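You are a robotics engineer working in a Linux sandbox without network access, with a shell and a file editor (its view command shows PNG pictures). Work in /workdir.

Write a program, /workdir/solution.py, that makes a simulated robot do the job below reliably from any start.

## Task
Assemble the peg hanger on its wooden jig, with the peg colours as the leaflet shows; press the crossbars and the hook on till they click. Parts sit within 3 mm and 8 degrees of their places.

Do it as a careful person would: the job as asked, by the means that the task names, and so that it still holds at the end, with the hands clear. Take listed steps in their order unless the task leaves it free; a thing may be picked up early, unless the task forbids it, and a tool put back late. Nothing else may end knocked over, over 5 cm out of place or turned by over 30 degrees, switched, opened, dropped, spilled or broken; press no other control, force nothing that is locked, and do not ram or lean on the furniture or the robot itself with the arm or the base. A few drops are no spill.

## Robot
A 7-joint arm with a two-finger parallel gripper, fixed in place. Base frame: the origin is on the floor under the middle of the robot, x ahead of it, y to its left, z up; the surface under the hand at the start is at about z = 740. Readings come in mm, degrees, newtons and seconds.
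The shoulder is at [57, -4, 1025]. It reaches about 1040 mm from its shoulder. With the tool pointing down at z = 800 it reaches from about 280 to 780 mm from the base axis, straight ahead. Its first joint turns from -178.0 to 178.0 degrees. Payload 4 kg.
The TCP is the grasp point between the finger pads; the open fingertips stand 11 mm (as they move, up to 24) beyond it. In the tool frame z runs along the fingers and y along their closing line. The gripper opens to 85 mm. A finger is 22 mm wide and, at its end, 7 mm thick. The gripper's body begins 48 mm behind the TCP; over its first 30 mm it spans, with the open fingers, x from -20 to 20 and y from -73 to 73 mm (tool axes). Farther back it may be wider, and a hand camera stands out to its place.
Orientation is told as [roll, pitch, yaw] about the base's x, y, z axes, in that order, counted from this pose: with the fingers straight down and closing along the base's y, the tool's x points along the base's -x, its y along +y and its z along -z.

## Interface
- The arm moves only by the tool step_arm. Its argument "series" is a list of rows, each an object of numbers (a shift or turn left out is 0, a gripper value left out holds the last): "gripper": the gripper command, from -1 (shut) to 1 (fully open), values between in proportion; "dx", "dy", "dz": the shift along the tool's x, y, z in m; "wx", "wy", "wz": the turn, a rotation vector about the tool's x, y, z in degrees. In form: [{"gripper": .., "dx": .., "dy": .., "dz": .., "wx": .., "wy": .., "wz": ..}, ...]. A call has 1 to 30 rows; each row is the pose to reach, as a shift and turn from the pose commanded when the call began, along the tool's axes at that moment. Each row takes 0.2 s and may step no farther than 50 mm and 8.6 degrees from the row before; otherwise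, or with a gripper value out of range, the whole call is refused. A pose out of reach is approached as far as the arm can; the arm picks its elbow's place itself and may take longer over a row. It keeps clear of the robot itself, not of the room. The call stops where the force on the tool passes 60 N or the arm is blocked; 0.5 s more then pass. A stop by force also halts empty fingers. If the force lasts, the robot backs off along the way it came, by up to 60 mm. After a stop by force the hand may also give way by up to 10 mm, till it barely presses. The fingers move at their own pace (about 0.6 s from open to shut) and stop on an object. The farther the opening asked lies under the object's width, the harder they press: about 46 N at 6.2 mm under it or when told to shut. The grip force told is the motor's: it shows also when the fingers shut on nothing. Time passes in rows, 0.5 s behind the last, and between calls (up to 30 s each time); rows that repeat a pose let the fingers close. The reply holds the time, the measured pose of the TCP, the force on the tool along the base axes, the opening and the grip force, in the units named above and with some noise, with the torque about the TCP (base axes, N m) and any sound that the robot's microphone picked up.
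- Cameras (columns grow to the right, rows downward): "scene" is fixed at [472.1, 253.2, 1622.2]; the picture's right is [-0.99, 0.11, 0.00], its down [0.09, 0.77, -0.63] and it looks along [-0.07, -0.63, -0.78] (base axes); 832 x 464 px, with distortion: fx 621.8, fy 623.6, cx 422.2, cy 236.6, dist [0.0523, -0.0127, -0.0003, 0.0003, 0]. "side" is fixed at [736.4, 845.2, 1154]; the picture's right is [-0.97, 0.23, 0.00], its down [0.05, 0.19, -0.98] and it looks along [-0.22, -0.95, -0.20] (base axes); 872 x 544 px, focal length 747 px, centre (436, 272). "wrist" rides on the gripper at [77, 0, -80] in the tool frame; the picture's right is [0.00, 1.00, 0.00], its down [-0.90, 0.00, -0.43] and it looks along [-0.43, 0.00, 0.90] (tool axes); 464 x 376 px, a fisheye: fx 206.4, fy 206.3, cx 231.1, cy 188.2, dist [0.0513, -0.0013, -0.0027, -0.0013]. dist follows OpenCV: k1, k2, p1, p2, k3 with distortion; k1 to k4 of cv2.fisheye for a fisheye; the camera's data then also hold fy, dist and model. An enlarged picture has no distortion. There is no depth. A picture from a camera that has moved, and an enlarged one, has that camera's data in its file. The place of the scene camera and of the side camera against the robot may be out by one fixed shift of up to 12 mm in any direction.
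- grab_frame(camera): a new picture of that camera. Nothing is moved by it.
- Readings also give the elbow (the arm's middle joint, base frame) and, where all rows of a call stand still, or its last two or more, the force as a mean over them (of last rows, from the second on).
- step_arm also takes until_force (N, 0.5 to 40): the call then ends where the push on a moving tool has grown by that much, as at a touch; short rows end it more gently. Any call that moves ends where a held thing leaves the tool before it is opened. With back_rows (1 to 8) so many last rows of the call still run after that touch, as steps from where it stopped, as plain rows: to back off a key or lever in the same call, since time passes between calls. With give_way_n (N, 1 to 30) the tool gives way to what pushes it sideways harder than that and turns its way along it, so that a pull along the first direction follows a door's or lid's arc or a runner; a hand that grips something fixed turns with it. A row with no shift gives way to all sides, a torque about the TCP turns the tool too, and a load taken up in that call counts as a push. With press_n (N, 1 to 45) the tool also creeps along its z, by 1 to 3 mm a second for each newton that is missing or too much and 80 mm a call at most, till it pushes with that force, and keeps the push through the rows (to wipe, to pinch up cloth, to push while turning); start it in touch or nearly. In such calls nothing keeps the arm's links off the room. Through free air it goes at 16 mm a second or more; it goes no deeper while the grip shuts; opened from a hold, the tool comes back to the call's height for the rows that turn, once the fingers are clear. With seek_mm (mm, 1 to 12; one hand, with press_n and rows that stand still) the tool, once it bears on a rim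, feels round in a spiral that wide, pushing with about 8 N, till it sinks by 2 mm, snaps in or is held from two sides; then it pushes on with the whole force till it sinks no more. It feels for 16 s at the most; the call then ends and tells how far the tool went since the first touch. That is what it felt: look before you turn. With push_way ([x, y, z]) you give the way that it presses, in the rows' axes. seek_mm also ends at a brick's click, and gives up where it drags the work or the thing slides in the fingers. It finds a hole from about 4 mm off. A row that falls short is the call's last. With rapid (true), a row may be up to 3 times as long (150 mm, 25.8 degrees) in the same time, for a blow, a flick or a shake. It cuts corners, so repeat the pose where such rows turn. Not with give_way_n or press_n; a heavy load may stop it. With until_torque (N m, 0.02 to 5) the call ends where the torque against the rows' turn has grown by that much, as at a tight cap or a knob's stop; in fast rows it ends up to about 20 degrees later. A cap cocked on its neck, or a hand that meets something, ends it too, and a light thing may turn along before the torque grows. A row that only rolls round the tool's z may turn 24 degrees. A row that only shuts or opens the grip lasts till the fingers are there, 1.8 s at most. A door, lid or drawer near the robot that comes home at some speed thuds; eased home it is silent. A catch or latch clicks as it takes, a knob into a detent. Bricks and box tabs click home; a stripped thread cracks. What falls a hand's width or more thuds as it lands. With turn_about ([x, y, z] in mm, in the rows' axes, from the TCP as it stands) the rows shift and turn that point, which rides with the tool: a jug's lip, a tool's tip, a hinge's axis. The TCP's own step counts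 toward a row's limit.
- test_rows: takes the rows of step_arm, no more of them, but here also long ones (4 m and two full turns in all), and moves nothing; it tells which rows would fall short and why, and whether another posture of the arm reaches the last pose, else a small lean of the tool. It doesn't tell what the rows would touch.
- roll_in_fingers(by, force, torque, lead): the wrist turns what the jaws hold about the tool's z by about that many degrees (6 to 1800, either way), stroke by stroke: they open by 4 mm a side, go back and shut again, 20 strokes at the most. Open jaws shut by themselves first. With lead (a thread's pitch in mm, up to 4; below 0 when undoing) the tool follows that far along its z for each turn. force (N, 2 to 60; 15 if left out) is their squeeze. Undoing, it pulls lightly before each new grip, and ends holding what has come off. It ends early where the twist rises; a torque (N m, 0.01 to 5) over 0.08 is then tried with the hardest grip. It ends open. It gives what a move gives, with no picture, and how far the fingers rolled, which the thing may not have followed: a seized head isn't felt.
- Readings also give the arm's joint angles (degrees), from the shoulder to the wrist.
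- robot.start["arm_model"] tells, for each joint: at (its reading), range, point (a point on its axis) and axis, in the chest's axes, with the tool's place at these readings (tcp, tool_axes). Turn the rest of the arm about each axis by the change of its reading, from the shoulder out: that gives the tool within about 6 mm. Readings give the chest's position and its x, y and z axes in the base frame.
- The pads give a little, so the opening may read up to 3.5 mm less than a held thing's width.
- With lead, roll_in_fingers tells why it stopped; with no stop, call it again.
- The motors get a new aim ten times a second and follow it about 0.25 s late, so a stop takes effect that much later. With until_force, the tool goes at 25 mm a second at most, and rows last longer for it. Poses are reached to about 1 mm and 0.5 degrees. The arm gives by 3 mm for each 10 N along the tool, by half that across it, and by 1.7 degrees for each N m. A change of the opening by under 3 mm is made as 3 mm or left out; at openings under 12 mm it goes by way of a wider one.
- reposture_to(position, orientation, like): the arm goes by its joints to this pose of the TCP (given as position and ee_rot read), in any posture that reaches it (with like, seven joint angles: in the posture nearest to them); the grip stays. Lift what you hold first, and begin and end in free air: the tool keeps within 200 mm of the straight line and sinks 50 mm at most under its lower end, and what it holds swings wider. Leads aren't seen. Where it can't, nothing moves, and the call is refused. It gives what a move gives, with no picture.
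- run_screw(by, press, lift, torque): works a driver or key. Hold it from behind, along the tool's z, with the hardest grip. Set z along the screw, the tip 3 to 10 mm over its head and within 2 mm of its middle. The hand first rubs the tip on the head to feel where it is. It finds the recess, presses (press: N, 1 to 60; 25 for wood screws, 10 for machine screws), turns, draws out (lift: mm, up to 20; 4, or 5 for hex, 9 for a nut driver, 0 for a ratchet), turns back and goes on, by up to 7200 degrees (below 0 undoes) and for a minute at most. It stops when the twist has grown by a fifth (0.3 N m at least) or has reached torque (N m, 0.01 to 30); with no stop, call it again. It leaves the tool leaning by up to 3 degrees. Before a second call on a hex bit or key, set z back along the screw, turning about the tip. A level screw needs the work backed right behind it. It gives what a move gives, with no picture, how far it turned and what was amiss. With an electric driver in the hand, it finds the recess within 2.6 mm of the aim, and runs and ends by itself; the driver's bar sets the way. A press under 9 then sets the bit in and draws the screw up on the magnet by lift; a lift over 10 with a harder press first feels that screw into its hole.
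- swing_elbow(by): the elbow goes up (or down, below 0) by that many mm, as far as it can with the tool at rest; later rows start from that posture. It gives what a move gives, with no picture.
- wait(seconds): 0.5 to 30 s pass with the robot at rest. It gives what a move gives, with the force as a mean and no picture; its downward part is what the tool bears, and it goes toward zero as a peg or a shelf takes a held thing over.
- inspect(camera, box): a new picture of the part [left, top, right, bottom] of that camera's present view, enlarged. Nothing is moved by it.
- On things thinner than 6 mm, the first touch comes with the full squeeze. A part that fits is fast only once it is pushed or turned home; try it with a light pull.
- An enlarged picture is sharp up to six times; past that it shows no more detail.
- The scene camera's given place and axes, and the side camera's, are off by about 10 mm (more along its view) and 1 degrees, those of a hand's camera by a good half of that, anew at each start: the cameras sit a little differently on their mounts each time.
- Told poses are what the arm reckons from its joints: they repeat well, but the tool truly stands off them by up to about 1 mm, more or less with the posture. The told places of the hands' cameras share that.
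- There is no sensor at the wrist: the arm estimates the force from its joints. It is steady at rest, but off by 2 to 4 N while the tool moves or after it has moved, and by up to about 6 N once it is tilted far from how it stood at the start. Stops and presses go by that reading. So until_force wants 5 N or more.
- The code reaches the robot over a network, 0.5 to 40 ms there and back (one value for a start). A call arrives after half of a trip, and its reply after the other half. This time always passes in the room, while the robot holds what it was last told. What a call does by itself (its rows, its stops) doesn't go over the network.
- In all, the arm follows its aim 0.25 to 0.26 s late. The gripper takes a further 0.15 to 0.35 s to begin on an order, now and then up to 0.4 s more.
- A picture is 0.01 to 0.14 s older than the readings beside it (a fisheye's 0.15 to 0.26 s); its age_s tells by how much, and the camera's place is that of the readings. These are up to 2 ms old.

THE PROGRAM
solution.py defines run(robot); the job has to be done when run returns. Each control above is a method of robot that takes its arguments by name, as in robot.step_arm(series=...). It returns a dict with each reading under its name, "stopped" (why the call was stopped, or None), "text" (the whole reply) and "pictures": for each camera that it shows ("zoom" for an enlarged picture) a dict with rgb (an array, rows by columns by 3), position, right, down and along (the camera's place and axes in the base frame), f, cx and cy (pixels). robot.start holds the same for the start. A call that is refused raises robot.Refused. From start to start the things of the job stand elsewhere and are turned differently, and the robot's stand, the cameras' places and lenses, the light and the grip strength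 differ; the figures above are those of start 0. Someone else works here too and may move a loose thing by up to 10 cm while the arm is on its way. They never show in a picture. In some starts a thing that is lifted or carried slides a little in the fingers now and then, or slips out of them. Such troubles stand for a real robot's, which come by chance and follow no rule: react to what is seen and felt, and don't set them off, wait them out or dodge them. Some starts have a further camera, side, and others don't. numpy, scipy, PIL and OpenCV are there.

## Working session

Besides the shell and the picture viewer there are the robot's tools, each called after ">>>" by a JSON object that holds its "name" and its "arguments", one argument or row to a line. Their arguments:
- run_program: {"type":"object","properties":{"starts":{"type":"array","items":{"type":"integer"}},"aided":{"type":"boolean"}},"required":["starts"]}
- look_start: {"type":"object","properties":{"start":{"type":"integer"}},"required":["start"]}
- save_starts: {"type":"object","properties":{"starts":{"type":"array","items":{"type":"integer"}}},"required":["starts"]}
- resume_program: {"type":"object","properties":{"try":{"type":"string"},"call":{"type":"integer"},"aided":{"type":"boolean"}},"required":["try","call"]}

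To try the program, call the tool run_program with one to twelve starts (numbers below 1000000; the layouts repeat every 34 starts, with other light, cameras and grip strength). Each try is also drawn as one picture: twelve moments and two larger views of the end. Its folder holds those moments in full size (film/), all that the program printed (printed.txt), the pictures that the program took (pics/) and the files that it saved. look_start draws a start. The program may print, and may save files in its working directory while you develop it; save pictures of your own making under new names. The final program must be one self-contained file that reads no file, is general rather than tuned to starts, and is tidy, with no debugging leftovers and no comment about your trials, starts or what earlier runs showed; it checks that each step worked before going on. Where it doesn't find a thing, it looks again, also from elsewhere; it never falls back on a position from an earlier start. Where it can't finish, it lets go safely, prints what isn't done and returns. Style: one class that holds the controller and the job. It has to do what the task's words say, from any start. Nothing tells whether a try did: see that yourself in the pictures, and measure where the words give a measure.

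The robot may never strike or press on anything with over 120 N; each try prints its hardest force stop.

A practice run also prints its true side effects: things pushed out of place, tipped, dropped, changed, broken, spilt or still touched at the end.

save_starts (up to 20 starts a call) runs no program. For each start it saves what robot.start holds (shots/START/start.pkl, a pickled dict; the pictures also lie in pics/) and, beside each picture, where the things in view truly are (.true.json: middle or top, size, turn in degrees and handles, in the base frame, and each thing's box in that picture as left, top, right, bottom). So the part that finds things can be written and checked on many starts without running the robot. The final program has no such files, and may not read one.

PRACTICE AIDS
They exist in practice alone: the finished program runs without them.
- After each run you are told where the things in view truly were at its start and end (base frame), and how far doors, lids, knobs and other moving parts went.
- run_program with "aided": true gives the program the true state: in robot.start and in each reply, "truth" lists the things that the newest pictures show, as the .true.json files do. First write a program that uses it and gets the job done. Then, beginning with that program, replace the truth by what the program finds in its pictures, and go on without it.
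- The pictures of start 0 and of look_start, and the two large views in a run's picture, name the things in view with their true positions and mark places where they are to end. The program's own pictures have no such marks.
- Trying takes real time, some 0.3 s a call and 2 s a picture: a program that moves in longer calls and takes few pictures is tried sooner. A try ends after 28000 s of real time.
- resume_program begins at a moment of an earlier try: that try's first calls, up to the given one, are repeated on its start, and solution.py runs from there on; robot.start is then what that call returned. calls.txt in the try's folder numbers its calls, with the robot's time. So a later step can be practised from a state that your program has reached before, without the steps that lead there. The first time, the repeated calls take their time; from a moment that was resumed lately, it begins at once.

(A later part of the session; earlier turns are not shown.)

```bash
cd /workdir && cat src/d_survey.py src/e_plan.py
```

```text
    # ------------------------------------------------------------------------------ surveying

    def look_from(self, eye, heading, lean, points=None):
        """Takes the camera to a place and looks at the points, or else at all that lies below."""
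        for less in range(0, 30, 5):
            tool = pose(turn=Z * heading) @ TOOL_DOWN @ pose(turn=Y * (lean - less))
            tool[:3, 3] = eye - apply(tool, MOUNT[:3, 3])
            if self.posture(tool).bend > 28 and self.posture(tool).twist < 100:
                break
        tool, walls = self.drawn_in(tool), self.fixtures.get("walls", NO_BOXES)
        while gap(moved(tool, self.body(85)), walls) < 20:
            tool = pose(10 * unit((Y * 100 - tool[:3, 3]) * (1, 1, 0))) @ tool
        self.travel(tool, 85)
        if points is None:
            points = (self.tool @ MOUNT)[:3, 3] * (1, 1, 0) + grid((-190, 190), (-190, 190), [0])
        return self.look(points)

    def move_frame(self, m):
        self.origin, self.tool, self.aim = self.origin @ m, inv(m) @ self.tool, inv(m) @ self.aim

    def spot_jig(self, view, area):
        """Moves the frame to the jig if the view shows it."""
        view.rgb = view.rgb * white_balance(view.rgb)
        self.screen([view], NO_BOXES)
        volume = self.evidence([view], "wood", area)
        score, m = self.best_match(JIG, volume, area, self.turns_of(JIG))
        if score < 0.45:
            return False
        m[2, 3] = 0
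        if (apply(inv(self.origin), self.shoulder) - m[:3, 3]) @ m[:3, 1] < 0:
            m = m @ pose(turn=Z * 180)
        self.move_frame(m)
        return True

    def measure_jig(self):
        """Looks at the jig from close by and calibrates the hand camera on it."""
        self.fixtures["leaflet"] = boxes([block(300, (-20, 0), (0, 320))], pose(Y * -70, X * 30))
        if self.awkward() or not self.reaches(self.tool):
            self.straighten(HOME)
        view = self.look_from((0, 60, 380), 90, 15, grid((-200, 200), (-140, 140), [0]))
        self.balance = self.balance * white_balance(view.rgb)
        if not self.spot_jig(view, space((-250, -200, 8), (250, 200, 8), (2.5, 2.5, 5))):
            return False
        self.fixtures["jig"] = JIG_BOXES
        views = [self.look_from(eye, heading, lean, JIG.points) for eye, heading, lean in (
            ((0, 10, 310), 90, 15), ((-15, 20, 240), 0, 25), ((-95, 20, 225), 0, -12),
            ((0, -30, 235), 90, 0), ((95, 20, 225), 180, -12), ((15, 20, 240), 180, 25))]
        m, support = self.fit(JIG, np.eye(4), views, (10, 10, 8, 0.01, 0.01, 3), NO_BOXES, 16,
                              calibrate=True)
        self.move_frame(m)
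        return support > 0.55

    def find_jig(self):
        """Finds the jig in the scene camera's picture, or else by looking round with the hand."""
        around = space((-300, -950, 8), (950, 950, 8), (5, 5, 5))
        for bearing in (None, -45, 0, 45, -90, 90):
            self.move_frame(inv(self.origin) @ pose(Z * TABLE_HEIGHT))
            self.fixtures, self.mount = {}, MOUNT
            if bearing is None:
                view = self.view_of(self.robot.start["pictures"]["scene"], on_hand=False)
            else:
                tool = pose(turn=Z * bearing) @ pose(LOOKOUT, Z * 180) @ TOOL_DOWN @ pose(turn=Y * 25)
                self.straighten(tool)
                view = self.look(apply(tool, grid((-300, 100), (-350, 350), [350])))
            if self.spot_jig(view, around) and self.measure_jig():
                return
        raise Trouble("the jig is not to be seen")

    def overview(self, shift=(0, 0, 0)):
        """Pictures that together show the whole table."""
        return [self.look_from(np.add(eye, shift), 90, 25) for eye in (
            (330, 60, 330), (380, -130, 330), (200, -70, 330), (130, 70, 330), (-40, -70, 330),
            (-110, 70, 330), (-200, -120, 330), (-310, -140, 330), (-300, 60, 330))]

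    def find_table(self, views):
        """Measures the table top; walls stand along its far side and its right end."""
        area = space((-520, -400, 0), (640, 260, 0), (4, 4, 4))
        top = self.evidence(views, "brown", area)[0] > 0.5
        columns, rows = (np.flatnonzero(top.mean(axis) > 0.16) for axis in (0, 1))
        if min(len(columns), len(rows)) < 60:
            raise Trouble("the table cannot be made out")
        self.table = apply(area.origin, [(4 * columns[k], 4 * rows[k], 0) for k in (0, -1)])[:, :2]
        x, y = self.table[0]
        self.fixtures["walls"] = boxes([block((x - 100, x), 1500, (0, 900)),
                                        block(1500, (y - 100, y), (0, 900))])

    def find_leaflet(self, views):
        area = space((-420, -260, 4), (420, -40, 4), (3, 3, 4))
        turns = [(pose(turn=Z * yaw) @ LEAFLET.rests[0], 0) for yaw in range(-20, 21)]
        score, m = self.best_match(LEAFLET, self.evidence(views, "white", area), area, turns)
        if score < 0.4:
            raise Trouble("the leaflet is not to be seen")
        m[2, 3] = 0
        self.leaflet = self.fit(LEAFLET, m, views, (10, 6, 0.01, 1, 0.01, 2), JIG_BOXES, 12)[0]
        stand = self.leaflet @ pose(turn=X * -30)
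        self.fixtures["leaflet"] = np.vstack([
            boxes([block(212, (-30, 1), (0, 308))], self.leaflet),
            boxes([block(212, (-190, -30), (0, 40)), block(212, (-190, -90), (0, 150))], stand)])

    def read_leaflet(self):
        """The peg colours of the leaflet's view from above, by crossbar and by hole."""
        places = list(itertools.product(BAR_PLACES, PEG_PLACES))
        marks = apply(self.leaflet, [PANEL_MIDDLE + PANEL_SCALE * np.array([x, 0, -y])
                                     for x, y in places])
        for shift in ((0, 0, 0), (60, 20, 20), (-60, 20, 20)):
            view = self.look_from(marks.mean(0) + (0, 90, 200) + shift, 90, 35, marks)
            maps = [cv2.blur(self.coloured(view, colour), (5, 5)) for colour in PEGS]
            to_camera, readings = inv(self.camera_of(view)), []
            for offset in grid(range(-12, 13), [0], range(-8, 9)):
                spots = self.pixels(view, apply(to_camera, marks + self.leaflet[:3, :3] @ offset))
                columns, rows = np.clip(spots, 0, np.array(maps[0].shape[::-1]) - 1).astype(int).T
                readings.append(np.array([image[rows, columns] for image in maps]))
            reading = max(readings, key=lambda shares: shares.max(0).sum())
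            if reading.max(0).min() > 0.3 and (np.bincount(reading.argmax(0)) == 4).all():
                return dict(zip(places, (list(PEGS.values())[k] for k in reading.argmax(0))))
        raise Trouble("the leaflet cannot be read")

    def find_rack(self, views):
        area = space((*self.table[0], 70), (*self.table[1], 70))
        self.screen(views, self.fixtures["leaflet"])
        volume = self.evidence(views, "pegs", area)
        turns = [(pose(turn=Z * yaw), 0) for yaw in range(-90, 90, 2)]
        score, m = self.best_match(RACK, volume, area, turns)
        if score < 0.5:
            raise Trouble("the rack is not to be seen")
        self.rack = self.fit(RACK, m, views, RESTING, JIG_BOXES)[0]
        self.fixtures["rack"] = moved(self.rack, RACK_BOXES)

    def missing(self, kind):
        return PARTS[kind.name][1] - sum(thing.kind is kind for thing in self.things)

    def floor_under(self, point):
        plates = [(JIG_BOXES[6], 8), (self.fixtures["rack"][0], 6)]
        return max([0] + [height for box, height in plates
                          if (abs(box[2:4] @ (point - box[0])) < box[1, :2]).all()])

    def identify(self, kind, guess, views):
        """Measures a thing from a rough pose; gives it with the support that the views lend it."""
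        screens = self.obstacles()
        m, support = max((self.fit(kind, guess @ variant, views, LOOSE, screens)
                          for variant in kind.variants), key=lambda result: result[1])
        flat = rested(kind, m, self.floor_under(apply(m, kind.middle)))
        if norm(apply(flat, kind.points) - apply(m, kind.points), axis=1).max() < 5:
            flat, flat_support = self.fit(kind, flat, views, RESTING, screens, 3)
            if flat_support > 0.7 * support:
                return Thing(kind, flat, RESTING), support
        return Thing(kind, m, LOOSE), support

    def search(self, kind, volume, area, views):
        """Adds the things of a kind that the evidence shows."""
        def erase(thing):
            for box in corners(boxes(thing.kind.solids, thing.pose, 5)):
                cells = apply(inv(area.origin), box)[:, :2] / area.step[:2]
                cv2.fillConvexPoly(left, cv2.convexHull(np.rint(cells).astype(np.int32)), 0)

        left = np.ones(volume.shape[1:], np.float32)
        for _ in range(self.missing(kind) + 4):
            for leans in ((0,), (0, -8, 8, -16, 16, -26, 26, -40, 40, -60, 60)):
                score, m = self.best_match(kind, volume * left, area, self.turns_of(kind, leans))
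                if score > 0.75:
                    break
            if score < 0.3:
                return
            thing, support = self.identify(kind, m, views)
            erase(thing)
            floors = np.vstack([self.obstacles(), TABLE])
            if support > 0.35 and abs(gap(moved(thing.pose, kind.boxes), floors)) < 9:
                self.things.append(thing)
            if not self.missing(kind):
                return

    def find_parts(self, views):
        """Finds all parts that are neither seated nor in the hand."""
        self.things = [thing for thing in self.things if thing.seated or thing is self.held]
        for socket in SOCKETS:
            m = self.rack @ pose(socket)
            head = space(apply(m, (-3, -3, 64)), apply(m, (-3, -3, 64)) + (6, 6, 0))
            share, peg = max(((self.evidence(views, colour, head).mean(), peg)
                              for colour, peg in PEGS.items()), key=lambda result: result[0])
            if share > 0.55 and self.missing(peg):
                self.things.append(Thing(peg, m, RESTING))
        area = space((*self.table[0], 3), (*self.table[1] + (170, 50), 111))
        for kind, _ in PARTS.values():
            if self.missing(kind):
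                decoys = [moved(thing.pose, thing.kind.boxes) for thing in self.things
                          if thing.kind.colour == kind.colour]
                self.screen(views, self.obstacles(),
                            np.vstack([self.fixtures["leaflet"][:1], *decoys]))
                self.search(kind, self.evidence(views, kind.colour, area), area, views)

    def survey(self):
        """Looks over the whole table, from other places too if something is not found."""
        for shift in ((0, 0, 0), (45, 35, -30), (-50, -30, -15)):
            views = self.overview(shift)
            self.screen(views, NO_BOXES)
            try:
                if self.rack is None:
                    self.find_table(views)
                self.find_leaflet(views)
                if self.rack is None:
                    self.find_rack(views)
            except Trouble as trouble:
                print(trouble)
                continue
            self.find_parts(views)
            if not any(self.missing(kind) for kind, _ in PARTS.values()):
                return
        if self.rack is None:
            raise Trouble("the workplace cannot be made out")

    # ------------------------------------------------------------------------------ planning

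    def strain(self, tool, opening, obstacles, own):
        """What speaks against bringing the hand to a pose; infinite where it cannot be done."""
        way = [tool, backed(tool, HOVER), raised(tool, 45)]
        if slant(tool[:3, 2], -Z) > 61 or not all(self.reaches(m) for m in way):
            return np.inf
        fingers = finger_boxes(opening)
        hand = np.vstack([fingers, grown(HAND_BOXES, 4)])
        if corners(moved(tool, hand))[..., 2].min() < 0.2 or gap(moved(tool, fingers), own, 1) < 0.5:
            return np.inf
        rooms = []
        for m in way + [backed(tool, d) for d in (4, 15, 35)] + [raised(tool, 20)]:
            rooms.append(gap(moved(m, hand), obstacles, 5))
            if rooms[-1] < 0.2:
                return np.inf
        arm = self.posture(tool)
        return (5 * (5 - min(rooms[1:])) + 0.3 * max(0, arm.span - 695)
                + 0.2 * max(0, abs(arm.roll) - 125) + 0.5 * max(0, 40 - arm.bend))

    def grips(self, thing, m, twists):
        """The grips that can be had on the thing at m, the best first."""
        kind, obstacles, grips = thing.kind, self.obstacles(thing), []
        for site, side, tilt, (skew, lean) in itertools.product(kind.sites, (1, -1), TILTS, twists):
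            slope = abs(m[2, :3] @ site.across)
            if slope > (0.35 if twists is SQUARE else 0.72) or abs(tilt) > site.most_tilt \
                    or (abs(lean) > 4 and site.width not in range(12, 17)):
                continue
            grip = SimpleNamespace(site=site, side=side, tilt=tilt, skew=skew, lean=lean)
            grip.opening = min(85, site.opening + 0.4 * abs(skew) - 3 * (twists is TWISTED))
            tool = gripping(m, grip)
            grip.cost = (site.cost + 0.5 * abs(tilt) + abs(skew) + 2 * abs(lean) + 50 * slope
                         + self.strain(tool, grip.opening, obstacles, moved(m, kind.boxes)))
            if grip.cost < np.inf:
                grip.cost += 20 * sum(distance(tool, failed) + norm(turn_of(inv(tool) @ failed)) < 20
                                      for failed in self.failed_grips)
                grip.hold = held_by(tool, m, site)
                grips.append(grip)
        return sorted(grips, key=lambda grip: grip.cost)

    def plans(self, thing, grips, targets):
        """For each target that can be had, the best of the grips to take the thing there."""
        obstacles = self.obstacles(thing)
        plans = []
        for target, handicap in targets:
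            best = SimpleNamespace(cost=np.inf)
            for grip in grips:
                if grip.cost + handicap >= best.cost:
                    break
                cost = grip.cost + handicap + self.strain(
                    target @ inv(grip.hold), grip.site.width + RELEASE, obstacles, NO_BOXES)
                if cost < best.cost:
                    best = SimpleNamespace(**{**vars(grip), "cost": cost, "target": target})
            plans += [best] * bool(best.cost < np.inf)
        return sorted(plans, key=lambda plan: plan.cost)

    def stopovers(self, thing, rest):
        """Poses in free places of the table, each with a handicap for the lack of room."""
        kind = thing.kind
        obstacles = np.vstack([self.obstacles(thing), grown(HANGER, 10)])
        low, high = self.table[0] + 40, self.table[1] - 40
        spots = []
        for x, y in itertools.product(*(np.arange(b, a, -20) for a, b in zip(low, high))):
            room = gap(boxes([block(1, 1, (0, 150))], pose((x, y, 0))), obstacles, 110)
            span = self.posture(pose((x, y, 60)) @ TOOL_DOWN).span
            risk = (110 - room) + max(0, span - 580) + 2 * max(0, y - high[1] + 60)
            spots.append((0.2 * risk, x, y))
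        chosen, targets = [], []
        for handicap, x, y in sorted(spots):
            if len(targets) > 36 or any(np.hypot(x - a, y - b) < 70 for a, b in chosen):
                continue
            chosen.append((x, y))
            for yaw in range(0, 360, 30):
                m = rested(kind, pose((x, y, 0), Z * yaw) @ rest @ pose(-kind.middle), 0)
                points = apply(m, kind.points)[:, :2]
                if (points > low - 30).all() and (points < high + 30).all() \
                        and gap(moved(m, kind.boxes), obstacles) > 14:
                    targets.append((m, handicap))
        return targets

    def direct(self, thing, m, seats):
        """The ways to take the thing from m straight to a seat, with the hand nearly upright."""
        return [plan for plan in self.plans(thing, self.grips(thing, m, SQUARE), seats)
                if slant(plan.target[:3, 2], m[:3, 2]) < 30]

    def detour(self, thing, grips, seats, rests):
        """A move to a free place of the table from which the thing can go on to its seat."""
        for number, rest in enumerate(rests):
            for plan in self.plans(thing, grips, self.stopovers(thing, rest))[:8]:
                if self.direct(thing, plan.target, seats) or self.detour(
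                        thing, self.grips(thing, plan.target, SQUARE), seats, rests[:min(number, 1)]):
                    return plan
        return None
```

```bash
cd /workdir && cat src/f_handle.py src/z_end.py dev/build.py dev/m_full.py dev/debug.py dev/ed.py
```

```text
    # ------------------------------------------------------------------------------ handling

    def measure(self, thing, spread, reach=5.0, view=None, guess=None):
        """The thing's pose as seen from where the hand is now."""
        guess = thing.pose if guess is None else guess
        view = view or self.look(apply(guess, thing.kind.points))
        screens = np.vstack([self.obstacles(thing), moved(self.tool, self.body(self.opening))])
        m, support = self.fit(thing.kind, guess, [view], spread, screens, reach)
        if support < 0.4:
            raise Trouble(f"the {thing.kind.name} is not where it should be")
        return m

    def check_hold(self):
        name = self.held.kind.name
        if self.opening < 1.8:
            self.held = None
            raise Trouble(f"the {name} is not in the fingers")
        if not -5.5 < self.opening - self.held_width < 3:
            raise Trouble(f"the {name} is askew in the fingers")

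    def measure_grip(self, spread=IN_FINGERS, also=np.zeros((0, 3))):
        """Looks how the held thing sits in the fingers now; the view also takes in other points."""
        self.check_hold()
        kind, expected = self.held.kind, self.tool @ self.grip
        view = self.look(np.vstack([apply(expected, kind.points), also]), 12)
        view.opening -= 2
        axes = frame(self.tool[:3, 3], self.tool[:3, 1], -Z)
        m, support = self.fit(kind, expected, [view], spread, NO_BOXES, 8, axes)
        if support < 0.55:
            pads = apply(self.tool, Z * 20)
            slides = [pose(shift) @ spun(pads, axes[:3, 1] * turn) @ expected
                      for shift in (0 * Z, -8 * Z, 10 * axes[:3, 0], -10 * axes[:3, 0])
                      for turn in (0, -8, 8, -18, 18, -32, 32)]
            fits = [self.fit(kind, slid, [view], SLID, NO_BOXES, 8, axes) for slid in slides]
            m, support = max(fits + [(m, support)], key=lambda result: result[1] - 0.03 * norm(
                apply(result[0] @ inv(expected), pads) - pads))
        if support < 0.5:
            raise Trouble(f"the {kind.name} cannot be made out in the fingers")
        self.grip = inv(self.tool) @ m
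        return view

    def pick(self, thing, plan):
        """Grips and lifts a thing; where the fingers come near its floor, they feel for it."""
        kind, site = thing.kind, plan.site
        self.travel(backed(gripping(thing.pose, plan), HOVER), plan.opening)
        thing.pose = self.measure(thing, thing.spread)
        tool = gripping(thing.pose, plan)
        self.failed_grips.append(tool)
        floors = np.vstack([self.obstacles(thing), TABLE])
        doubt = 1.2 if thing.spread is RESTING else 6
        touches = gap(moved(backed(tool, -doubt), finger_boxes(site.width + 1)), floors, 1) < 0
        self.settle(backed(tool, HOVER - 10), 1.2)
        met = self.feel((backed(tool, 10), 5), (backed(tool, -(doubt + 3) * touches), 2))
        short = (inv(self.tool) @ tool)[2, 3]
        if short > 2.5:
            raise Trouble(f"the fingers met something near the {kind.name}")
        if met or touches:
            lift = short + 0.5 + tip_reach(site.width) - tip_reach(plan.opening)
            self.settle(backed(tool, lift * met), 1.0)
        self.set_fingers(0)
        if not max(site.width - 5.5, 3) < self.opening < site.width + 3:
            self.set_fingers(max(plan.opening, self.opening + RELEASE))
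            raise Trouble(f"the fingers have missed the {kind.name}")
        self.held, self.held_width = thing, self.opening
        self.grip = held_by(self.tool, thing.pose, site)
        self.move(self.line(self.aim, raised(self.aim, 40), 10))
        self.check_hold()
        self.failed_grips.pop()

    def let_go(self):
        """Opens the fingers a little and backs away from the held thing."""
        self.held.pose, self.held = self.tool @ self.grip, None
        self.set_fingers(max(self.opening, self.held_width) + RELEASE)
        near, far = backed(self.tool, 12), backed(self.tool, HOVER)
        self.move(self.line(self.aim, near, 6) + self.line(near, far, 20))

    def lower(self, target, height):
        """Lowers the held thing from that height till it rests on the table, and lets go."""
        thing = self.held
        self.feel((raised(target, height) @ inv(self.grip), 4),
                  (raised(target, -3.5) @ inv(self.grip), 1.5))
        self.step(self.line(self.aim, raised(self.tool, -0.3), 20) * 2)
        self.let_go()
        thing.pose, thing.spread = rested(thing.kind, thing.pose, 0), RESTING

    def set_down(self, target):
        self.travel(raised(target, 30) @ inv(self.grip))
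        self.measure_grip()
        self.settle(raised(target, 15) @ inv(self.grip), 1.2)
        self.lower(target, 5)

    def press(self, most):
        """Pushes down harder and harder till a click is heard or that force is reached."""
        for _ in range(14):
            if self.clicked or self.push - self.idle_push > most:
                break
            if self.step([raised(self.aim, -1.5)] + [raised(self.aim, -3)] * 2):
                break
        self.step(self.line(self.aim, raised(self.tool, -1.5), 8))

    def press_home(self, kind, seat):
        """Presses a thing home with the fingertips, one on each side of its middle."""
        place = seat @ pose(Z * kind.shoulder)
        tools = [backed(frame(place[:3, 3], side * place[:3, 1], -Z), tip_reach(STRADDLE))
                 for side in (1, -1)]
        tool = min(tools, key=lambda m: abs(self.posture(m).roll))
        self.travel(backed(tool, HOVER), STRADDLE)
        self.settle(backed(tool, HOVER - 5), 1.2)
        self.feel((backed(tool, 15), 5), (backed(tool, -3), 2))
        self.press(48)
        self.move(self.line(self.aim, backed(tool, HOVER), 20))

    def gauge(self, seat):
        """Touches the crossbar with the held peg, over a post, to learn how low its tip hangs.

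        Gives a view of the tip and of the crossbar's end.
        """
        side = np.sign(seat[1, 3])
        spot = raised(pose(Y * (side * POST - seat[1, 3])) @ seat, PEG_SHANK)
        self.travel(raised(spot, 16) @ inv(self.grip))
        self.measure_grip()
        self.settle(raised(spot, 9) @ inv(self.grip))
        if not self.feel((raised(spot, -12) @ inv(self.grip), 1.5)):
            raise Trouble("the peg does not touch the crossbar")
        peg = self.tool @ self.grip
        ray = peg[:3, 3] - (self.tool @ self.mount)[:3, 3]
        self.grip = inv(self.tool) @ pose(ray * (spot[2, 3] - peg[2, 3]) / ray[2]) @ peg
        self.move(self.line(self.aim, raised(spot, 5) @ inv(self.grip), 8))
        return self.measure_grip(GAUGED, [spot[:3, 3] + Y * side * (BAR_REACH - POST)])

    def aim_at(self, step, seat):
        """Measures the held thing and what it is to go on; gives the seat as it really stands."""
        base, view = step.on.thing, None
        if step.kind.slides:
            view = self.gauge(seat)
        else:
            self.travel(raised(seat, step.kind.entry + 16) @ inv(self.grip))
            self.measure_grip()
        return self.measure(base, IN_JIG, 3, view) @ inv(base.pose) @ seat

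    def lies_level(self, bar):
        view = self.look(apply(bar.pose, bar.kind.points))
        screens = np.vstack([self.obstacles(bar), moved(self.tool, self.body(self.opening))])
        m, support = self.fit(bar.kind, bar.pose, [view], (0.4, 0.4, 1, 3, 0.1, 0.2), screens, 3)
        return support > 0.4 and slant(m[:3, 2]) < 1.2

    def insert(self, step, seat):
        """Brings the held thing into its seat, aiming anew each time that it meets a rim.

        A push on the rim of an outer hole would tip the hanger over long before it is felt,
        so there the crossbar is looked at as soon as the peg's tip is in.
        """
        kind = step.kind

        def tool(target, height):
            return raised(target, height) @ inv(self.grip)

        for miss in ((0, 0), (0, 0), (1, 0), (-1, 0), (0, 1), (0, -1)):
            target = pose((*miss, 0)) @ self.aim_at(step, seat)
            self.settle(tool(target, kind.entry + 4), 1.0)
            self.clicked = False
            met = self.feel((tool(target, kind.entry - 2.5), 1.2))
            if not met and (abs(seat[1, 3]) < POST or self.lies_level(step.on.thing)):
                self.feel((tool(target, 5), 3), (tool(target, 2 if kind.slides else -2.5), 1.5))
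                if self.clicked or (self.tool @ self.grip)[2, 3] - target[2, 3] < kind.slack:
                    return target
            self.move(self.line(self.aim, tool(target, kind.entry + 16), 3))
        raise Trouble(f"the {kind.name} does not go into its seat")

    def put_away(self):
        """Lays the held thing down in a free place, without relying on how it is held."""
        thing, obstacles = self.held, self.obstacles()

        def cost(option):
            tool = option[0] @ inv(self.grip)
            return (min(self.strain(tool, self.opening + RELEASE, obstacles, NO_BOXES), 200)
                    + 4 * slant(tool[:3, 2], -Z) + 1000 * (not self.reaches(tool)) + option[1])

        target = min((option for rest in thing.kind.rests
                      for option in self.stopovers(thing, rest)), key=cost)[0]
        self.travel(raised(target, 50) @ inv(self.grip))
        self.lower(target, 5)

    # ------------------------------------------------------------------------------ the job

    def steps(self, colours):
        """The leaflet's steps: the kind of part, its seat and the step that it builds on."""
        def step(kind, seat, on):
            return SimpleNamespace(kind=kind, seat=seat, on=on, thing=None, tries=0)

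        jig = SimpleNamespace(thing=Thing(JIG, np.eye(4), RESTING))
        spine = step(SPINE, pose(Z * CRADLE_FLOOR), jig)
        level = CRADLE_FLOOR + SPINE_HEIGHT
        bars = {x: step(CROSSBAR, pose((x, 0, level), Z * 90), spine) for x in BAR_PLACES}
        pegs = [step(kind, pose((x, y, level + BAR_HEIGHT - PEG_SHANK)), bars[x])
                for (x, y), kind in sorted(colours.items(), key=lambda item: (
                    list(PEGS).index(item[1].colour), abs(item[0][1])))]
        return [spine, *bars.values(), *pegs, step(HOOK, pose(Z * (level + BAR_HEIGHT)), spine)]

    @staticmethod
    def seats(step):
        return [(step.seat @ turn, 0) for turn in step.kind.likes]

    def move_aside(self, thing, seats):
        for twists in (SQUARE, TWISTED):
            grips = self.grips(thing, thing.pose, twists)
            plan = self.detour(thing, grips, seats, thing.kind.rests)
            if plan:
                self.pick(thing, plan)
                return self.set_down(plan.target)
        raise Trouble(f"there is no way to take the {thing.kind.name}")

    def fetch(self, step):
        """Picks up a part, by way of the table if it lies the wrong way; gives its seat."""
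        kind, seats = step.kind, self.seats(step)
        for _ in range(4):
            loose = [thing for thing in self.things if thing.kind is kind and not thing.seated]
            if not loose:
                raise Trouble(f"no {kind.name} is to be found")
            ways = [(plan, thing) for thing in loose
                    for plan in self.direct(thing, thing.pose, seats)]
            if ways:
                plan, thing = min(ways, key=lambda way: way[0].cost + 2 * room_to_hanger(way[1]))
                self.pick(thing, plan)
                return plan.target
            self.move_aside(loose[0], seats)
        raise Trouble(f"the {kind.name} cannot be turned the right way")

    def do(self, step):
        """Carries out a step and makes sure, by its click or by a look, that its part is home."""
        kind, seat = step.kind, self.fetch(step)
        thing, place, seen_home = self.held, self.insert(step, seat), False
        try:
            if not kind.slides:
                self.press(28 if kind.clicks else 0)
            self.let_go()
            if not self.clicked:
                off = distance(self.measure(thing, SEATED, guess=place), place)
                if kind.clicks:
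                    self.press_home(kind, place)
                seen_home = off < 2.8 and not kind.clicks
        finally:
            if self.clicked or seen_home:
                thing.pose, thing.seated, step.thing = seat, True, thing
        if not step.thing:
            raise Trouble(f"the {kind.name} is not home")

    def review(self, steps):
        """Looks from several sides at the parts that no click holds; strikes out those astray."""
        clicked = [step for step in steps if step.thing and step.kind.clicks]
        placed = [step for step in steps if step.thing and not any(
            step is other or step is other.on for other in clicked)]
        if not placed:
            return
        points = np.vstack([apply(step.thing.pose, step.kind.points) for step in placed])
        views = [self.look_from(eye, heading, lean, points) for eye, heading, lean in (
            ((-70, 30, 345), 0, 15), ((0, 20, 345), 90, 20), ((70, 30, 345), 180, 15))]
        for step in placed:
            thing = step.thing
            m, support = self.fit(step.kind, thing.pose, views, LOOSE, self.obstacles(thing), 3)
            off = norm(apply(m, step.kind.middle) - apply(thing.pose, step.kind.middle))
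            if support < 0.2 or off > 5:
                print(f"a {step.kind.name} is out of its seat")
                thing.seated, step.thing = False, None

    def free_hand(self):
        """Gets the hand out of touch, and empty."""
        self.move(self.line(self.aim, self.drawn_in(raised(self.tool, 60)), 10))
        if self.held and self.opening > 1.8:
            self.put_away()
        self.held = None

    def work(self, steps):
        """Does what is still to do; small parts that the hanger would cover are first moved."""
        for step in steps:
            for thing in self.things:
                if thing.kind is step.kind and thing.kind.small and step.tries < 2 \
                        and not (step.thing or thing.seated) and room_to_hanger(thing) < 25:
                    step.tries += 1
                    self.move_aside(thing, self.seats(step))
        for step in steps:
            if step.on.thing and not step.thing and step.tries < TRIES:
                step.tries += 1
                self.do(step)

    def assemble(self):
        self.find_jig()
        self.survey()
        steps = self.steps(self.read_leaflet())
        for setbacks in range(SETBACKS):
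            try:
                if setbacks:
                    self.free_hand()
                    self.review(steps)
                    self.survey()
                self.work(steps)
                self.review(steps)
            except (Trouble, self.robot.Refused) as trouble:
                print(trouble)
                continue
            if all(step.thing or step.tries >= TRIES or not step.on.thing for step in steps):
                break
        return [step.kind.name for step in steps if not step.thing]

    def run(self):
        try:
            left = self.assemble()
        except (Trouble, self.robot.Refused) as trouble:
            left = [f"the whole hanger ({trouble})"]
        if not left:
            print("The hanger is assembled.")
            return
        print("Not done:", ", ".join(left))
        try:
            self.free_hand()
        except (Trouble, self.robot.Refused) as trouble:
            print(trouble)
            self.set_fingers(self.opening + RELEASE)


def run(robot):
    Assembler(robot).run()
import sys,glob
src=''.join(open(f).read() for f in sorted(glob.glob('src/*.py')))
mode=sys.argv[1] if len(sys.argv)>1 else 'dev'
if mode!='final':
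    src+=open('dev/debug.py').read()
    src+=open(sys.argv[2]).read() if len(sys.argv)>2 else 'def MAIN(job): job.run()\n'
compile(src,'solution.py','exec'); open('solution.py','w').write(src); print(len(src.split('\n')),'lines')
import ast,builtins,re
tree=ast.parse(src); names=set(dir(builtins))
for n in ast.walk(tree):
    if isinstance(n,ast.Name) and isinstance(n.ctx,ast.Store): names.add(n.id)
    elif isinstance(n,(ast.FunctionDef,ast.ClassDef)): names.add(n.name)
    elif isinstance(n,ast.arg): names.add(n.arg)
    elif isinstance(n,ast.alias): names.add((n.asname or n.name).split('.')[0])
    elif isinstance(n,ast.ExceptHandler): names.add(n.name)
print('unknown names',{n.id for n in ast.walk(tree) if isinstance(n,ast.Name)}-names)
attrs={n.attr for n in ast.walk(tree) if isinstance(n,ast.Attribute) and isinstance(n.value,ast.Name) and n.value.id=='self'}
have={n.attr for n in ast.walk(tree) if isinstance(n,ast.Attribute) and isinstance(n.ctx,ast.Store)}|names
print('unknown attrs',attrs-have)
def MAIN(job):
    global SETBACKS
    SETBACKS=6
    job.run()


# ================================================================ development only
import sys, pickle, time, os, traceback
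np.set_printoptions(suppress=True, linewidth=200, precision=2, formatter={'float_kind': lambda v: f'{v:.1f}'.replace('.0', '').replace('-0 ', '0 '), 'int_kind': str})
class Rec:
    def __init__(s, r):
        s.r, s.start, s.Refused, s.f, s.n, s.np = r, r.start, r.Refused, open('rec.pkl', 'wb'), 0, 0
        if 'wrist' not in r.start.get('pictures', {}): s.start = dict(r.start, pictures=r.grab_frame(camera='wrist')['pictures'])
        s.save('start', {}, s.start)
    def save(s, name, kw, o):
        o = dict(o)
        if 'pictures' in o: o['pictures'] = {k: dict(p, rgb=cv2.imencode('.png', p['rgb'])[1]) for k, p in o['pictures'].items()}
        pickle.dump((name, kw, o), s.f); s.f.flush()
    def __getattr__(s, name):
        def call(**kw):
            o = getattr(s.r, name)(**kw); s.n += 1; s.save(name, kw, o); return o
        return call
def fmt(m): return f'{np.round(m[:3,3],1)}{np.round(turn_of(m),1)}'
def tfmt(m): return f'{np.round(m[:3,3],1)} psi {angle(Y,m[:3,1],Z):.0f} lean {slant(m[:3,2],-Z):.0f}'
class Dev(Assembler):
    nfit = 0; save_fits = True
    def log(s, *a): print(f'#{s.robot.n}', *a, file=LOG, flush=True)
    def step(s, poses, opening=None, **o):
        r = super().step(poses, opening, **o); t = s.text
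        extra = [l for l in t.split('\n') if l.split(':')[0] not in ('clock','position','ee_rot','wrist_force','wrist_torque','opening','finger_force','joint angles','elbow','chest position','chest axes','mean force',"joints allow a turn about the tool's z of")]
        s.log(f' step{len(poses)}', ('' if opening is None else f'g{opening:.0f}') + ('uf' if o else ''), tfmt(s.tool), 'err', np.round(s.tool[:3,3]-poses[-1][:3,3],1), round(norm(turn_of(inv(s.tool)@poses[-1])),1), 'F', np.round(s.last['wrist_force']).astype(int), 'op', s.opening, (r or '')[:45], extra or '')
        return r
    def pick(s, thing, plan):
        s.log('PICK', thing.kind.name, fmt(thing.pose), 'site', plan.site.at.round(), 'w', plan.site.width, 'side', plan.side, 'tilt', plan.tilt, plan.skew, plan.lean, 'cost', round(plan.cost), '->', fmt(plan.target)); super().pick(thing, plan)
    def insert(s, step, seat):
        s.log('INSERT', step.kind.name); t = super().insert(step, seat); s.log('  in at', fmt(inv(t) @ s.tool @ s.grip)); return t
    def press_home(s, *a): s.log('PRESS_HOME'); super().press_home(*a)
    def straighten(s, *a): s.log('STRAIGHTEN', np.round(s.joints)); super().straighten(*a)
    def review(s, *a): s.log('REVIEW'); super().review(*a)
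    def set_down(s, *a): s.log('SET_DOWN'); super().set_down(*a)
    def survey(s, *a):
        s.log('SURVEY'); super().survey(*a)
        if not os.path.exists('world.pkl'): pickle.dump((s.table, s.leaflet, s.rack, s.fixtures, [(t.kind.name, t.pose) for t in s.things], s.origin, s.mount, s.shoulder), open('world.pkl', 'wb'))
        for t in s.things:
            if not t.seated and ('peg' not in t.kind.name or abs(t.pose[2,2]) < 0.99): s.log('  found', t.kind.name, fmt(t.pose))
    def note(s, reply):
        s.text = reply['text']; s.last = reply; return super().note(reply)
    def fit(s, kind, guess, views, spread, screens, reach=5.0, axes=np.eye(4), calibrate=False):
        m, sup = super().fit(kind, guess, views, spread, screens, reach, axes, calibrate)
        s.nfit += 1
        if spread is SLID: return m, sup
        if len(views) == 1:
            v = views[0]
            with open('fits.pkl', 'ab') as f: pickle.dump((s.nfit, kind.name, guess, dict(vars(v), maps={}, rgb=cv2.imencode('.png', (v.rgb / s.balance).round().astype(np.uint8))[1]), s.balance, spread, screens, reach, axes, s.mount), f)
        s.log(f' fit{s.nfit} {kind.name} v{len(views)} sup {sup:.2f}', fmt(inv(axes) @ m), 'd', np.round(apply(inv(axes) @ m, kind.middle) - apply(inv(axes) @ guess, kind.middle), 1), np.round(turn_of(inv(axes) @ m @ inv(guess) @ axes), 1))
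        if s.save_fits and len(views) <= 2:
            v = views[-1]; im = v.rgb[:, :, ::-1].clip(0, 255).astype(np.uint8).copy(); p, sp, n = s.outline(kind, m, v, screens)
            if len(sp):
                o, g = s.edges(v, kind.colour, sp, n, 3)
                for (x, y), gg in zip(sp, g & (abs(o) < 1.5)): cv2.circle(im, (int(round(x)), int(round(y))), 0 if gg else 1, (0, 255, 0) if gg else (255, 0, 255), -1)
            cv2.imwrite(f'{OUT}fit{s.nfit}.jpg', im)
        return m, sup
OUT = ''
_print = print
def print(*a, **k):
    _print(*a, **k)
    if not k: _print('PRINT', *a, file=LOG, flush=True)
def run(robot):
    global LOG
    LOG = open('log.txt', 'w'); job = Dev(Rec(robot)); t = time.process_time()
    try: MAIN(job)
    except Exception: print(' < '.join(f'{f.name}:{f.lineno}' for f in traceback.extract_tb(sys.exc_info()[2])[:1:-1]), repr(sys.exc_info()[1]))
    print('calls', job.robot.n, 'cpu', round(time.process_time() - t), 'clock', job.last['clock'])
def sub(path, old, new):
    path=path if '/' in path else __import__('glob').glob(f'src/{path}_*.py')[0]
    s=open(path).read(); assert s.count(old)==1,(path,old,s.count(old)); open(path,'w').write(s.replace(old,new))
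def between(path, a, b, new):
    path=path if '/' in path else __import__('glob').glob(f'src/{path}_*.py')[0]
    s=open(path).read(); i=s.index(a); j=s.index(b,i) if b else len(s); open(path,'w').write(s[:i]+new+s[j:])
```

```bash
cd /workdir && ls; ls -d */ | head -50; ls runs 2>/dev/null | tail -20; ls tries 2>/dev/null | tail -20; cat dev/off.py dev/t_drop.py dev/t_held.py dev/why.py dev/t_one.py dev/sheet.py
```

```text
dev
pics
runs
shots
solution.py
src
start0
v
dev/
pics/
runs/
shots/
src/
start0/
v/
014_start0
015_start0
016_start0
017_start0
018_start0
019_start0
020_start0
020_start3
021_start36
021_start38
021_start42
021_start44
021_start55
021_start61
023_start36
023_start38
023_start42
023_start44
023_start55
023_start61
import sys,pickle,glob,time,json,os
exec(compile(''.join(open(f).read() for f in sorted(glob.glob('src/*.py'))),'src','exec'))
np.set_printoptions(suppress=True,linewidth=200,precision=2)
sys.path.insert(0,'dev'); from geo import tile
def job_of(run):
    s=int(run.split('start')[1])%34
    j=Assembler(SimpleNamespace(start=pickle.load(open(f'shots/{s}/start.pkl','rb'))))
    j.origin,j.mount,j.shoulder,V,j.tool=pickle.load(open(f'{run}/survey.pkl','rb'))
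    for v in V: v.rgb=v.rgb.astype(np.float32)
    j.fixtures['jig']=JIG_BOXES
    return j,V
def overlay(j,kind,m,v,screens=NO_BOXES,im=None):
    if im is None: im=v.rgb[:,:,::-1].clip(0,255).astype(np.uint8).copy()
    p,s,n=j.outline(kind,m,v,screens)
    if len(s):
        o,g=j.edges(v,kind.colour,s,n,3)
        for (x,y),gg in zip(s,g&(abs(o)<1.5)): cv2.circle(im,(int(round(x)),int(round(y))),0 if gg else 1,(0,255,0) if gg else (255,0,255),-1)
    return im
def records(run):
    out=[]
    with open(f'{run}/rec.pkl','rb') as f:
        while True:
            try: out.append(pickle.load(f))
            except EOFError: return out
def toolpose(t):
    m=pose(t['position']); m[:3,:3]=Rotation.from_euler('xyz',t['ee_rot'],degrees=True).as_matrix(); return m@TOOL_DOWN
def fits_of(run):
    out={}
    with open(glob.glob(f'runs/{run}*')[0]+'/fits.pkl','rb') as f:
        while True:
            try: n,name,guess,v,bal,spread,screens,reach,axes,mount=pickle.load(f)
            except EOFError: return out
            v=SimpleNamespace(**v); v.rgb=cv2.imdecode(v.rgb,1)*bal
            out[n]=SimpleNamespace(name=name,guess=guess,view=v,spread=spread,screens=screens,reach=reach,axes=axes,mount=mount)
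def blank():
    return Assembler(SimpleNamespace(start=pickle.load(open('shots/0/start.pkl','rb'))))
exec(open('dev/off.py').read())
def desc(p): return 'NONE' if not p else f"at{p.site.at.round()} w{p.site.width} d{p.site.depth} s{p.side} t{p.tilt} k{p.skew} l{p.lean} c{p.cost:.0f} -> {p.target[:3,3].round()} z{p.target[:3,2].round(1)}"
def world(r):
    W=pickle.load(open(f'{r}/world.pkl','rb'))
    if len(W)==5: j,V=job_of(r)
    else: j=blank(); j.origin,j.mount,j.shoulder=W[5:]
    j.table,j.leaflet,j.rack,j.fixtures,T=W[:5]
    j.things=[Thing(PARTS[n][0],m,RESTING) for n,m in T]
    return j,j.steps({(x,y):k for x,k in zip(BAR_PLACES,PEGS.values()) for y in PEG_PLACES})
def chain(j,x,seats,verbose=True):
    out=[]
    for _ in range(4):
        ps=j.direct(x,x.pose,seats)
        if ps: out.append('direct '+desc(ps[0])); return True,out
        for tw in (SQUARE,TWISTED):
            g=j.grips(x,x.pose,tw); p=j.detour(x,g,seats,x.kind.rests)
            if p: break
        out.append(f'detour({len(g)}) '+desc(p))
        if not p: return False,out
        x.pose=p.target
    return False,out
def seat_upto(j,steps,n):
    for st in steps[:n]:
        x=next(x for x in j.things if x.kind is st.kind and not x.seated); x.pose=st.seat; x.seated=True
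if __name__=='__main__':
    j,steps=world('runs/012_start27'); h=next(x for x in j.things if x.kind is HOOK); print(h.pose.round(2), j.leaflet[:3,3])
    t=time.time(); print(*chain(j,h,j.seats(steps[-1]))[1],round(time.time()-t),sep='\n')
    j,steps=world('runs/012_start0'); seat_upto(j,steps,9); st=steps[9]
    x=next(x for x in j.things if x.kind is st.kind and not x.seated)
    for m in (pose((-163,33.3,4),(-86.3,20.4,-21.1)),pose((-162.7,32.5,5),(-48.2,77,50.8))):
        x.pose=m; t=time.time(); print(*chain(j,x,j.seats(st))[1],round(time.time()-t),sep='\n')
exec(open('dev/off.py').read())
import re
def held_fits(runs):
    out=[]
    for run in runs:
        F=fits_of(run); log=open(glob.glob(f'runs/{run}*')[0]+'/log.txt').read().split('\n')
        for k,l in enumerate(log):
            if 'INSERT' in l and 'peg' in l:
                ns=[int(m[1]) for x in log[k+1:k+10] if (m:=re.search(r'fit(\d+) \w+ peg v1',x))]
                if len(ns)==2 and all(n in F for n in ns): out.append((run[1:3]+'_'+run.split('start')[1],ns,F[ns[0]],F[ns[1]]))
    return out
if __name__=='__main__':
    H=held_fits(['019_start0','021_start36','021_start42','023_start36','023_start38','023_start42','023_start55','023_start61'])
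    pickle.dump(H,open('/tmp/held.pkl','wb')); print(len(H))
exec(open('dev/t_drop.py').read().split('if __na'+'me__')[0])
def why(j,tool,opening,obst,own,names=None):
    way=[tool,backed(tool,HOVER),raised(tool,45)]
    if slant(tool[:3,2],-Z)>61: return 'slant'
    if not all(j.reaches(m) for m in way):
        a=[j.posture(m) for m in way]; return f'reach span {max(x.span for x in a):.0f} bend {min(x.bend for x in a):.0f}-{max(x.bend for x in a):.0f} roll {a[0].roll:.0f}'
    f=finger_boxes(opening); hand=np.vstack([f,grown(HAND_BOXES,4)])
    lo=corners(moved(tool,hand))[...,2].min(1)
    if lo.min()<0.2: return f'table box{lo.argmin()} {lo.min():.1f}'
    if gap(moved(tool,f),own,1)<0.5: return 'own'
    for k,m in enumerate(way+[backed(tool,d) for d in (4,15,35)]+[raised(tool,20)]):
        h=moved(m,hand)
        if gap(h,obst,5)<0.2:
            g,a,b=min((gap(h[a:a+1],obst[b:b+1],5),a,b) for a in range(len(h)) for b in range(len(obst)))
            return f'way{k} hand{a} obst{obst[b][0].round()} {g:.1f}'
    return 'ok'
if __name__=='__main__':
    j,steps=world('runs/012_start27'); h=next(x for x in j.things if x.kind is HOOK); print(h.pose.round(2), j.leaflet[:3,3])
    ob=j.obstacles(h)
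    for k,s in enumerate(HOOK.sites[:2]):
      for side in (1,-1):
        for tilt,lean in ((0,4),(0,-4),(10,4),(10,-4),(-10,4),(-10,-4)):
            g=SimpleNamespace(site=s,side=side,tilt=tilt,skew=0,lean=lean); t=gripping(h.pose,g)
            print(k,side,tilt,lean,t[:3,3].round(),why(j,t,s.opening,ob,moved(h.pose,HOOK.boxes)))
exec(open('dev/off.py').read())
KINDS={k.name:k for k in [JIG,RACK,LEAFLET]+[p[0] for p in PARTS.values()]}
j=blank(); F=fits_of(sys.argv[1]); ims=[]; j.fixtures=pickle.load(open(glob.glob(f'runs/{sys.argv[1]}*')[0]+'/world.pkl','rb'))[3]
for n in map(int,sys.argv[3:]):
    f=F[n]; j.mount=f.mount; k=KINDS[f.name]
    m,s=j.fit(k,f.guess,[f.view],f.spread,f.screens,f.reach,f.axes); print(n,f.name,round(s,2),(inv(f.axes)@m)[:3,3],turn_of(inv(f.axes)@m),f.view.rgb.shape,round(f.view.f))
    z=float(sys.argv[2]); p,sp,nn=j.outline(k,m,f.view,f.screens); o,g=j.edges(f.view,k.colour,sp,nn,4)
    im=cv2.resize((255*(f.view.rgb[:,:,::-1].clip(0,255)/255)**0.7).astype(np.uint8),None,fx=z,fy=z,interpolation=cv2.INTER_CUBIC)
    for a,b,gg in zip(sp,sp+nn*o[:,None],g):
        cv2.circle(im,tuple(np.rint((a+.5)*z-.5).astype(int)),1,(0,0,255),-1)
        if gg: cv2.circle(im,tuple(np.rint((b+.5)*z-.5).astype(int)),1,(0,255,0),-1)
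    lo=np.maximum((sp.min(0)-15)*z,0).astype(int); hi=((sp.max(0)+15)*z).astype(int); ims.append(im[lo[1]:hi[1],lo[0]:hi[0]])
W=max(i.shape[1] for i in ims); H=max(i.shape[0] for i in ims)
cv2.imwrite('v/a.png',np.vstack([np.pad(i,((0,2),(0,W-i.shape[1]),(0,0))) for i in ims]) if W>H else np.hstack([np.pad(i,((0,H-i.shape[0]),(0,2),(0,0))) for i in ims]))
import cv2,sys,numpy as np
def sheet(files,h=420,w=1500,out='v/a.png'):
    rows=[[]]
    for f in files:
        im=cv2.imread(f); s=min(h/im.shape[0],w/2/im.shape[1]*1.0); im=cv2.resize(im,None,fx=s,fy=s,interpolation=cv2.INTER_AREA if s<1 else cv2.INTER_CUBIC)
        cv2.putText(im,f.split('/')[-1][:-4],(3,14),0,0.5,(0,255,255),1); im=np.pad(im,((0,h-im.shape[0]),(0,2),(0,0)))
        if sum(i.shape[1] for i in rows[-1])+im.shape[1]>w: rows.append([])
        rows[-1].append(im)
    rows=[np.hstack(r) for r in rows]; W=max(r.shape[1] for r in rows)
    cv2.imwrite(out,np.vstack([np.pad(r,((0,2),(0,W-r.shape[1]),(0,0))) for r in rows]))
if __name__=='__main__':
    import glob
    h=int(sys.argv[1]); run=glob.glob(f'runs/{sys.argv[2]}*')[0]
    sheet([f'{run}/fit{a}.jpg' if a.isdigit() else f'{run}/{a}' for a in sys.argv[3:]],h)
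```

View /workdir/start0/pics/000_scene.png

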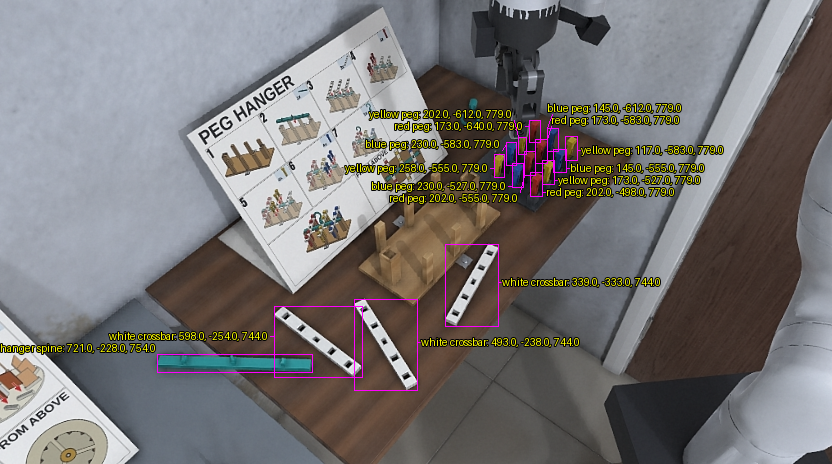

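```bash
cd /workdir && ls runs/023_start36 | grep -v fit | head; ls runs/023_start36/film; cat runs/023_start36/printed.txt | head -30; grep -n "INSERT\|PICK\|in at\|PRINT" runs/023_start36/log.txt | cut -c1-170 | head -80
```

```text
calls.txt
film
film.png
log.txt
pics
printed.txt
rec.pkl
solution.py
world.pkl
00_0s.png
01_30s.png
02_83s.png
03_112s.png
04_162s.png
05_205s.png
06_283s.png
07_351s.png
08_485s.png
09_602s.png
10_787s.png
11_869s.png
the hook is not where it should be
The hanger is assembled.
calls 487 cpu 50 clock 869.2
40:#35 PICK hook [-133.9 28 9.5][-16 -124.9 114.4] site [-8 0 65] w 11 side 1 tilt -4 0 0 cost 72 -> [314.2 -39.1 9.5][-92.6 24.8 -22.7]
55:#49 PICK spine [373.9 60.9 0][-0 0 116.7] site [0 0 5] w 16 side 1 tilt 0 0 0 cost 0 -> [0 0 70][0 0 0]
62:#55 INSERT spine
69:#61   in at [0.1 -0.5 1][-0.1 0 0]
74:#65 PICK crossbar [269.2 28.5 -0][0 -0 102] site [0 0 4] w 19 side 1 tilt 0 0 0 cost 0 -> [75 0 80][0 0 90]
81:#71 INSERT crossbar
88:#77   in at [-0.3 -0.1 0.9][-0 -0.1 -0]
96:#84 PICK crossbar [206.2 0.2 -0][0 -0 89] site [0 0 4] w 19 side 1 tilt 0 0 0 cost 0 -> [0 0 80][0 0 90]
103:#90 INSERT crossbar
110:#96   in at [-0 -0.2 1.2][0 0.2 -0.1]
119:#104 PICK crossbar [136.2 123.2 -0][0 0 -7.2] site [0 0 4] w 19 side -1 tilt 0 0 0 cost 2 -> [-75 0 80][-0 -0 -90]
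126:#110 INSERT crossbar
135:#118   in at [0.7 -0.3 1.1][0 -0.2 -0.1]
143:#125 PICK red peg [-264.6 49.3 6][0 0 0.2] site [0 0 62] w 12 side 1 tilt 0 0 0 cost 0 -> [75 -33 31][0 0 0]
150:#131 INSERT red peg
173:#151   in at [0 -0 1.7][0.3 -0 -0]
177:#154 PICK red peg [-224.6 49.4 6][0 0 0.2] site [0 0 62] w 12 side 1 tilt 0 0 0 cost 0 -> [75 33 31][0 0 0]
184:#160 INSERT red peg
195:#169   in at [0 -0.5 1.7][-0.1 0.2 0.3]
199:#172 PICK red peg [-184.7 89.5 6][0 0 0.2] site [0 0 62] w 12 side 1 tilt 0 0 0 cost 3 -> [75 -68 31][0 0 180]
206:#178 INSERT red peg
218:#189   in at [0.5 -0.2 1.9][-0.1 -0.2 -0.1]
222:#192 PICK red peg [-304.5 9.2 6][0 0 0.2] site [0 0 62] w 12 side -1 tilt 0 0 0 cost 4 -> [75 68 31][0 0 0]
230:#199 INSERT red peg
242:#209   in at [0.3 -0.3 2.5][-0.1 0.1 0]
246:#212 PICK yellow peg [-264.5 9.3 6][0 0 0.2] site [0 0 62] w 12 side 1 tilt 0 0 0 cost 0 -> [0 -33 31][0 0 0]
253:#219 INSERT yellow peg
264:#228   in at [0.2 0.1 2.3][0.2 0 -0]
268:#231 PICK yellow peg [-224.7 89.4 6][0 0 0.2] site [0 0 62] w 12 side 1 tilt 0 0 0 cost 0 -> [0 33 31][0 0 0]
275:#237 INSERT yellow peg
286:#246   in at [0.4 0.1 1.7][-0 -0.1 0.1]
290:#249 PICK yellow peg [-184.5 9.5 6][0 0 0.2] site [0 0 62] w 12 side 1 tilt 0 0 0 cost 3 -> [0 -68 31][0 0 180]
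297:#255 INSERT yellow peg
309:#266   in at [-0.5 -0 1.5][0 -0.1 -0.1]
313:#269 PICK yellow peg [-304.7 89.2 6][0 0 0.2] site [0 0 62] w 12 side -1 tilt 0 0 0 cost 3 -> [0 68 31][0 0 0]
320:#275 INSERT yellow peg
332:#285   in at [0.6 0.1 2.2][0.1 -0.1 0.1]
336:#288 PICK blue peg [-304.6 49.2 6][0 0 0.2] site [0 0 62] w 12 side -1 tilt 0 0 0 cost 0 -> [-75 -33 31][0 0 0]
343:#294 INSERT blue peg
354:#303   in at [0.1 0.3 2.5][0 -0.1 -0]
358:#306 PICK blue peg [-264.7 89.3 6][0 0 0.2] site [0 0 62] w 12 side 1 tilt 0 0 0 cost 0 -> [-75 33 31][0 0 0]
365:#313 INSERT blue peg
376:#322   in at [-0.1 0.6 2.2][0.1 0.2 0.2]
380:#325 PICK blue peg [-224.5 9.4 6][0 0 0.2] site [0 0 62] w 12 side 1 tilt 0 0 0 cost 3 -> [-75 -68 31][0 0 180]
387:#331 INSERT blue peg
400:#343   in at [0.1 0.3 1.5][0.3 -0.2 -0.2]
404:#346 PICK blue peg [-184.6 49.5 6][0 0 0.2] site [0 0 62] w 12 side 1 tilt 0 0 0 cost 3 -> [-75 68 31][0 0 0]
411:#353 INSERT blue peg
423:#363   in at [0.4 -0.1 1.3][-0.2 -0.2 0.2]
427:#366 PICK hook [313.7 -39.1 9.5][-92.6 25 -22.9] site [0 0 17] w 16 side 1 tilt -42 0 0 cost 26 -> [251.9 52.1 -0][0 0 120]
442:#381 PICK hook [252.6 51.9 0][0 0 119.9] site [0 0 24] w 6 side 1 tilt 0 0 0 cost 0 -> [0 0 88][0 0 0]
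449:#388 INSERT hook
471:#409   in at [0.4 -0.1 3.6][-0.2 -0.1 -0.1]
483:PRINT the hook is not where it should be
514:#445 PICK hook [-1.4 6.5 95.6][-57.3 -71.7 47.1] site [-11 0 63] w 11 side 1 tilt 32 0 0 cost 46 -> [252 52.1 -0][0 0 90]
530:#460 PICK hook [251.7 52 0][-0 -0 90.2] site [0 0 24] w 6 side 1 tilt 0 0 0 cost 0 -> [0 0 88][0 0 0]
537:#467 INSERT hook
546:#475   in at [-0.2 -0.8 1.3][-0.1 0.1 -0.2]
569:PRINT The hanger is assembled.
570:PRINT calls 487 cpu 50 clock 869.2
```

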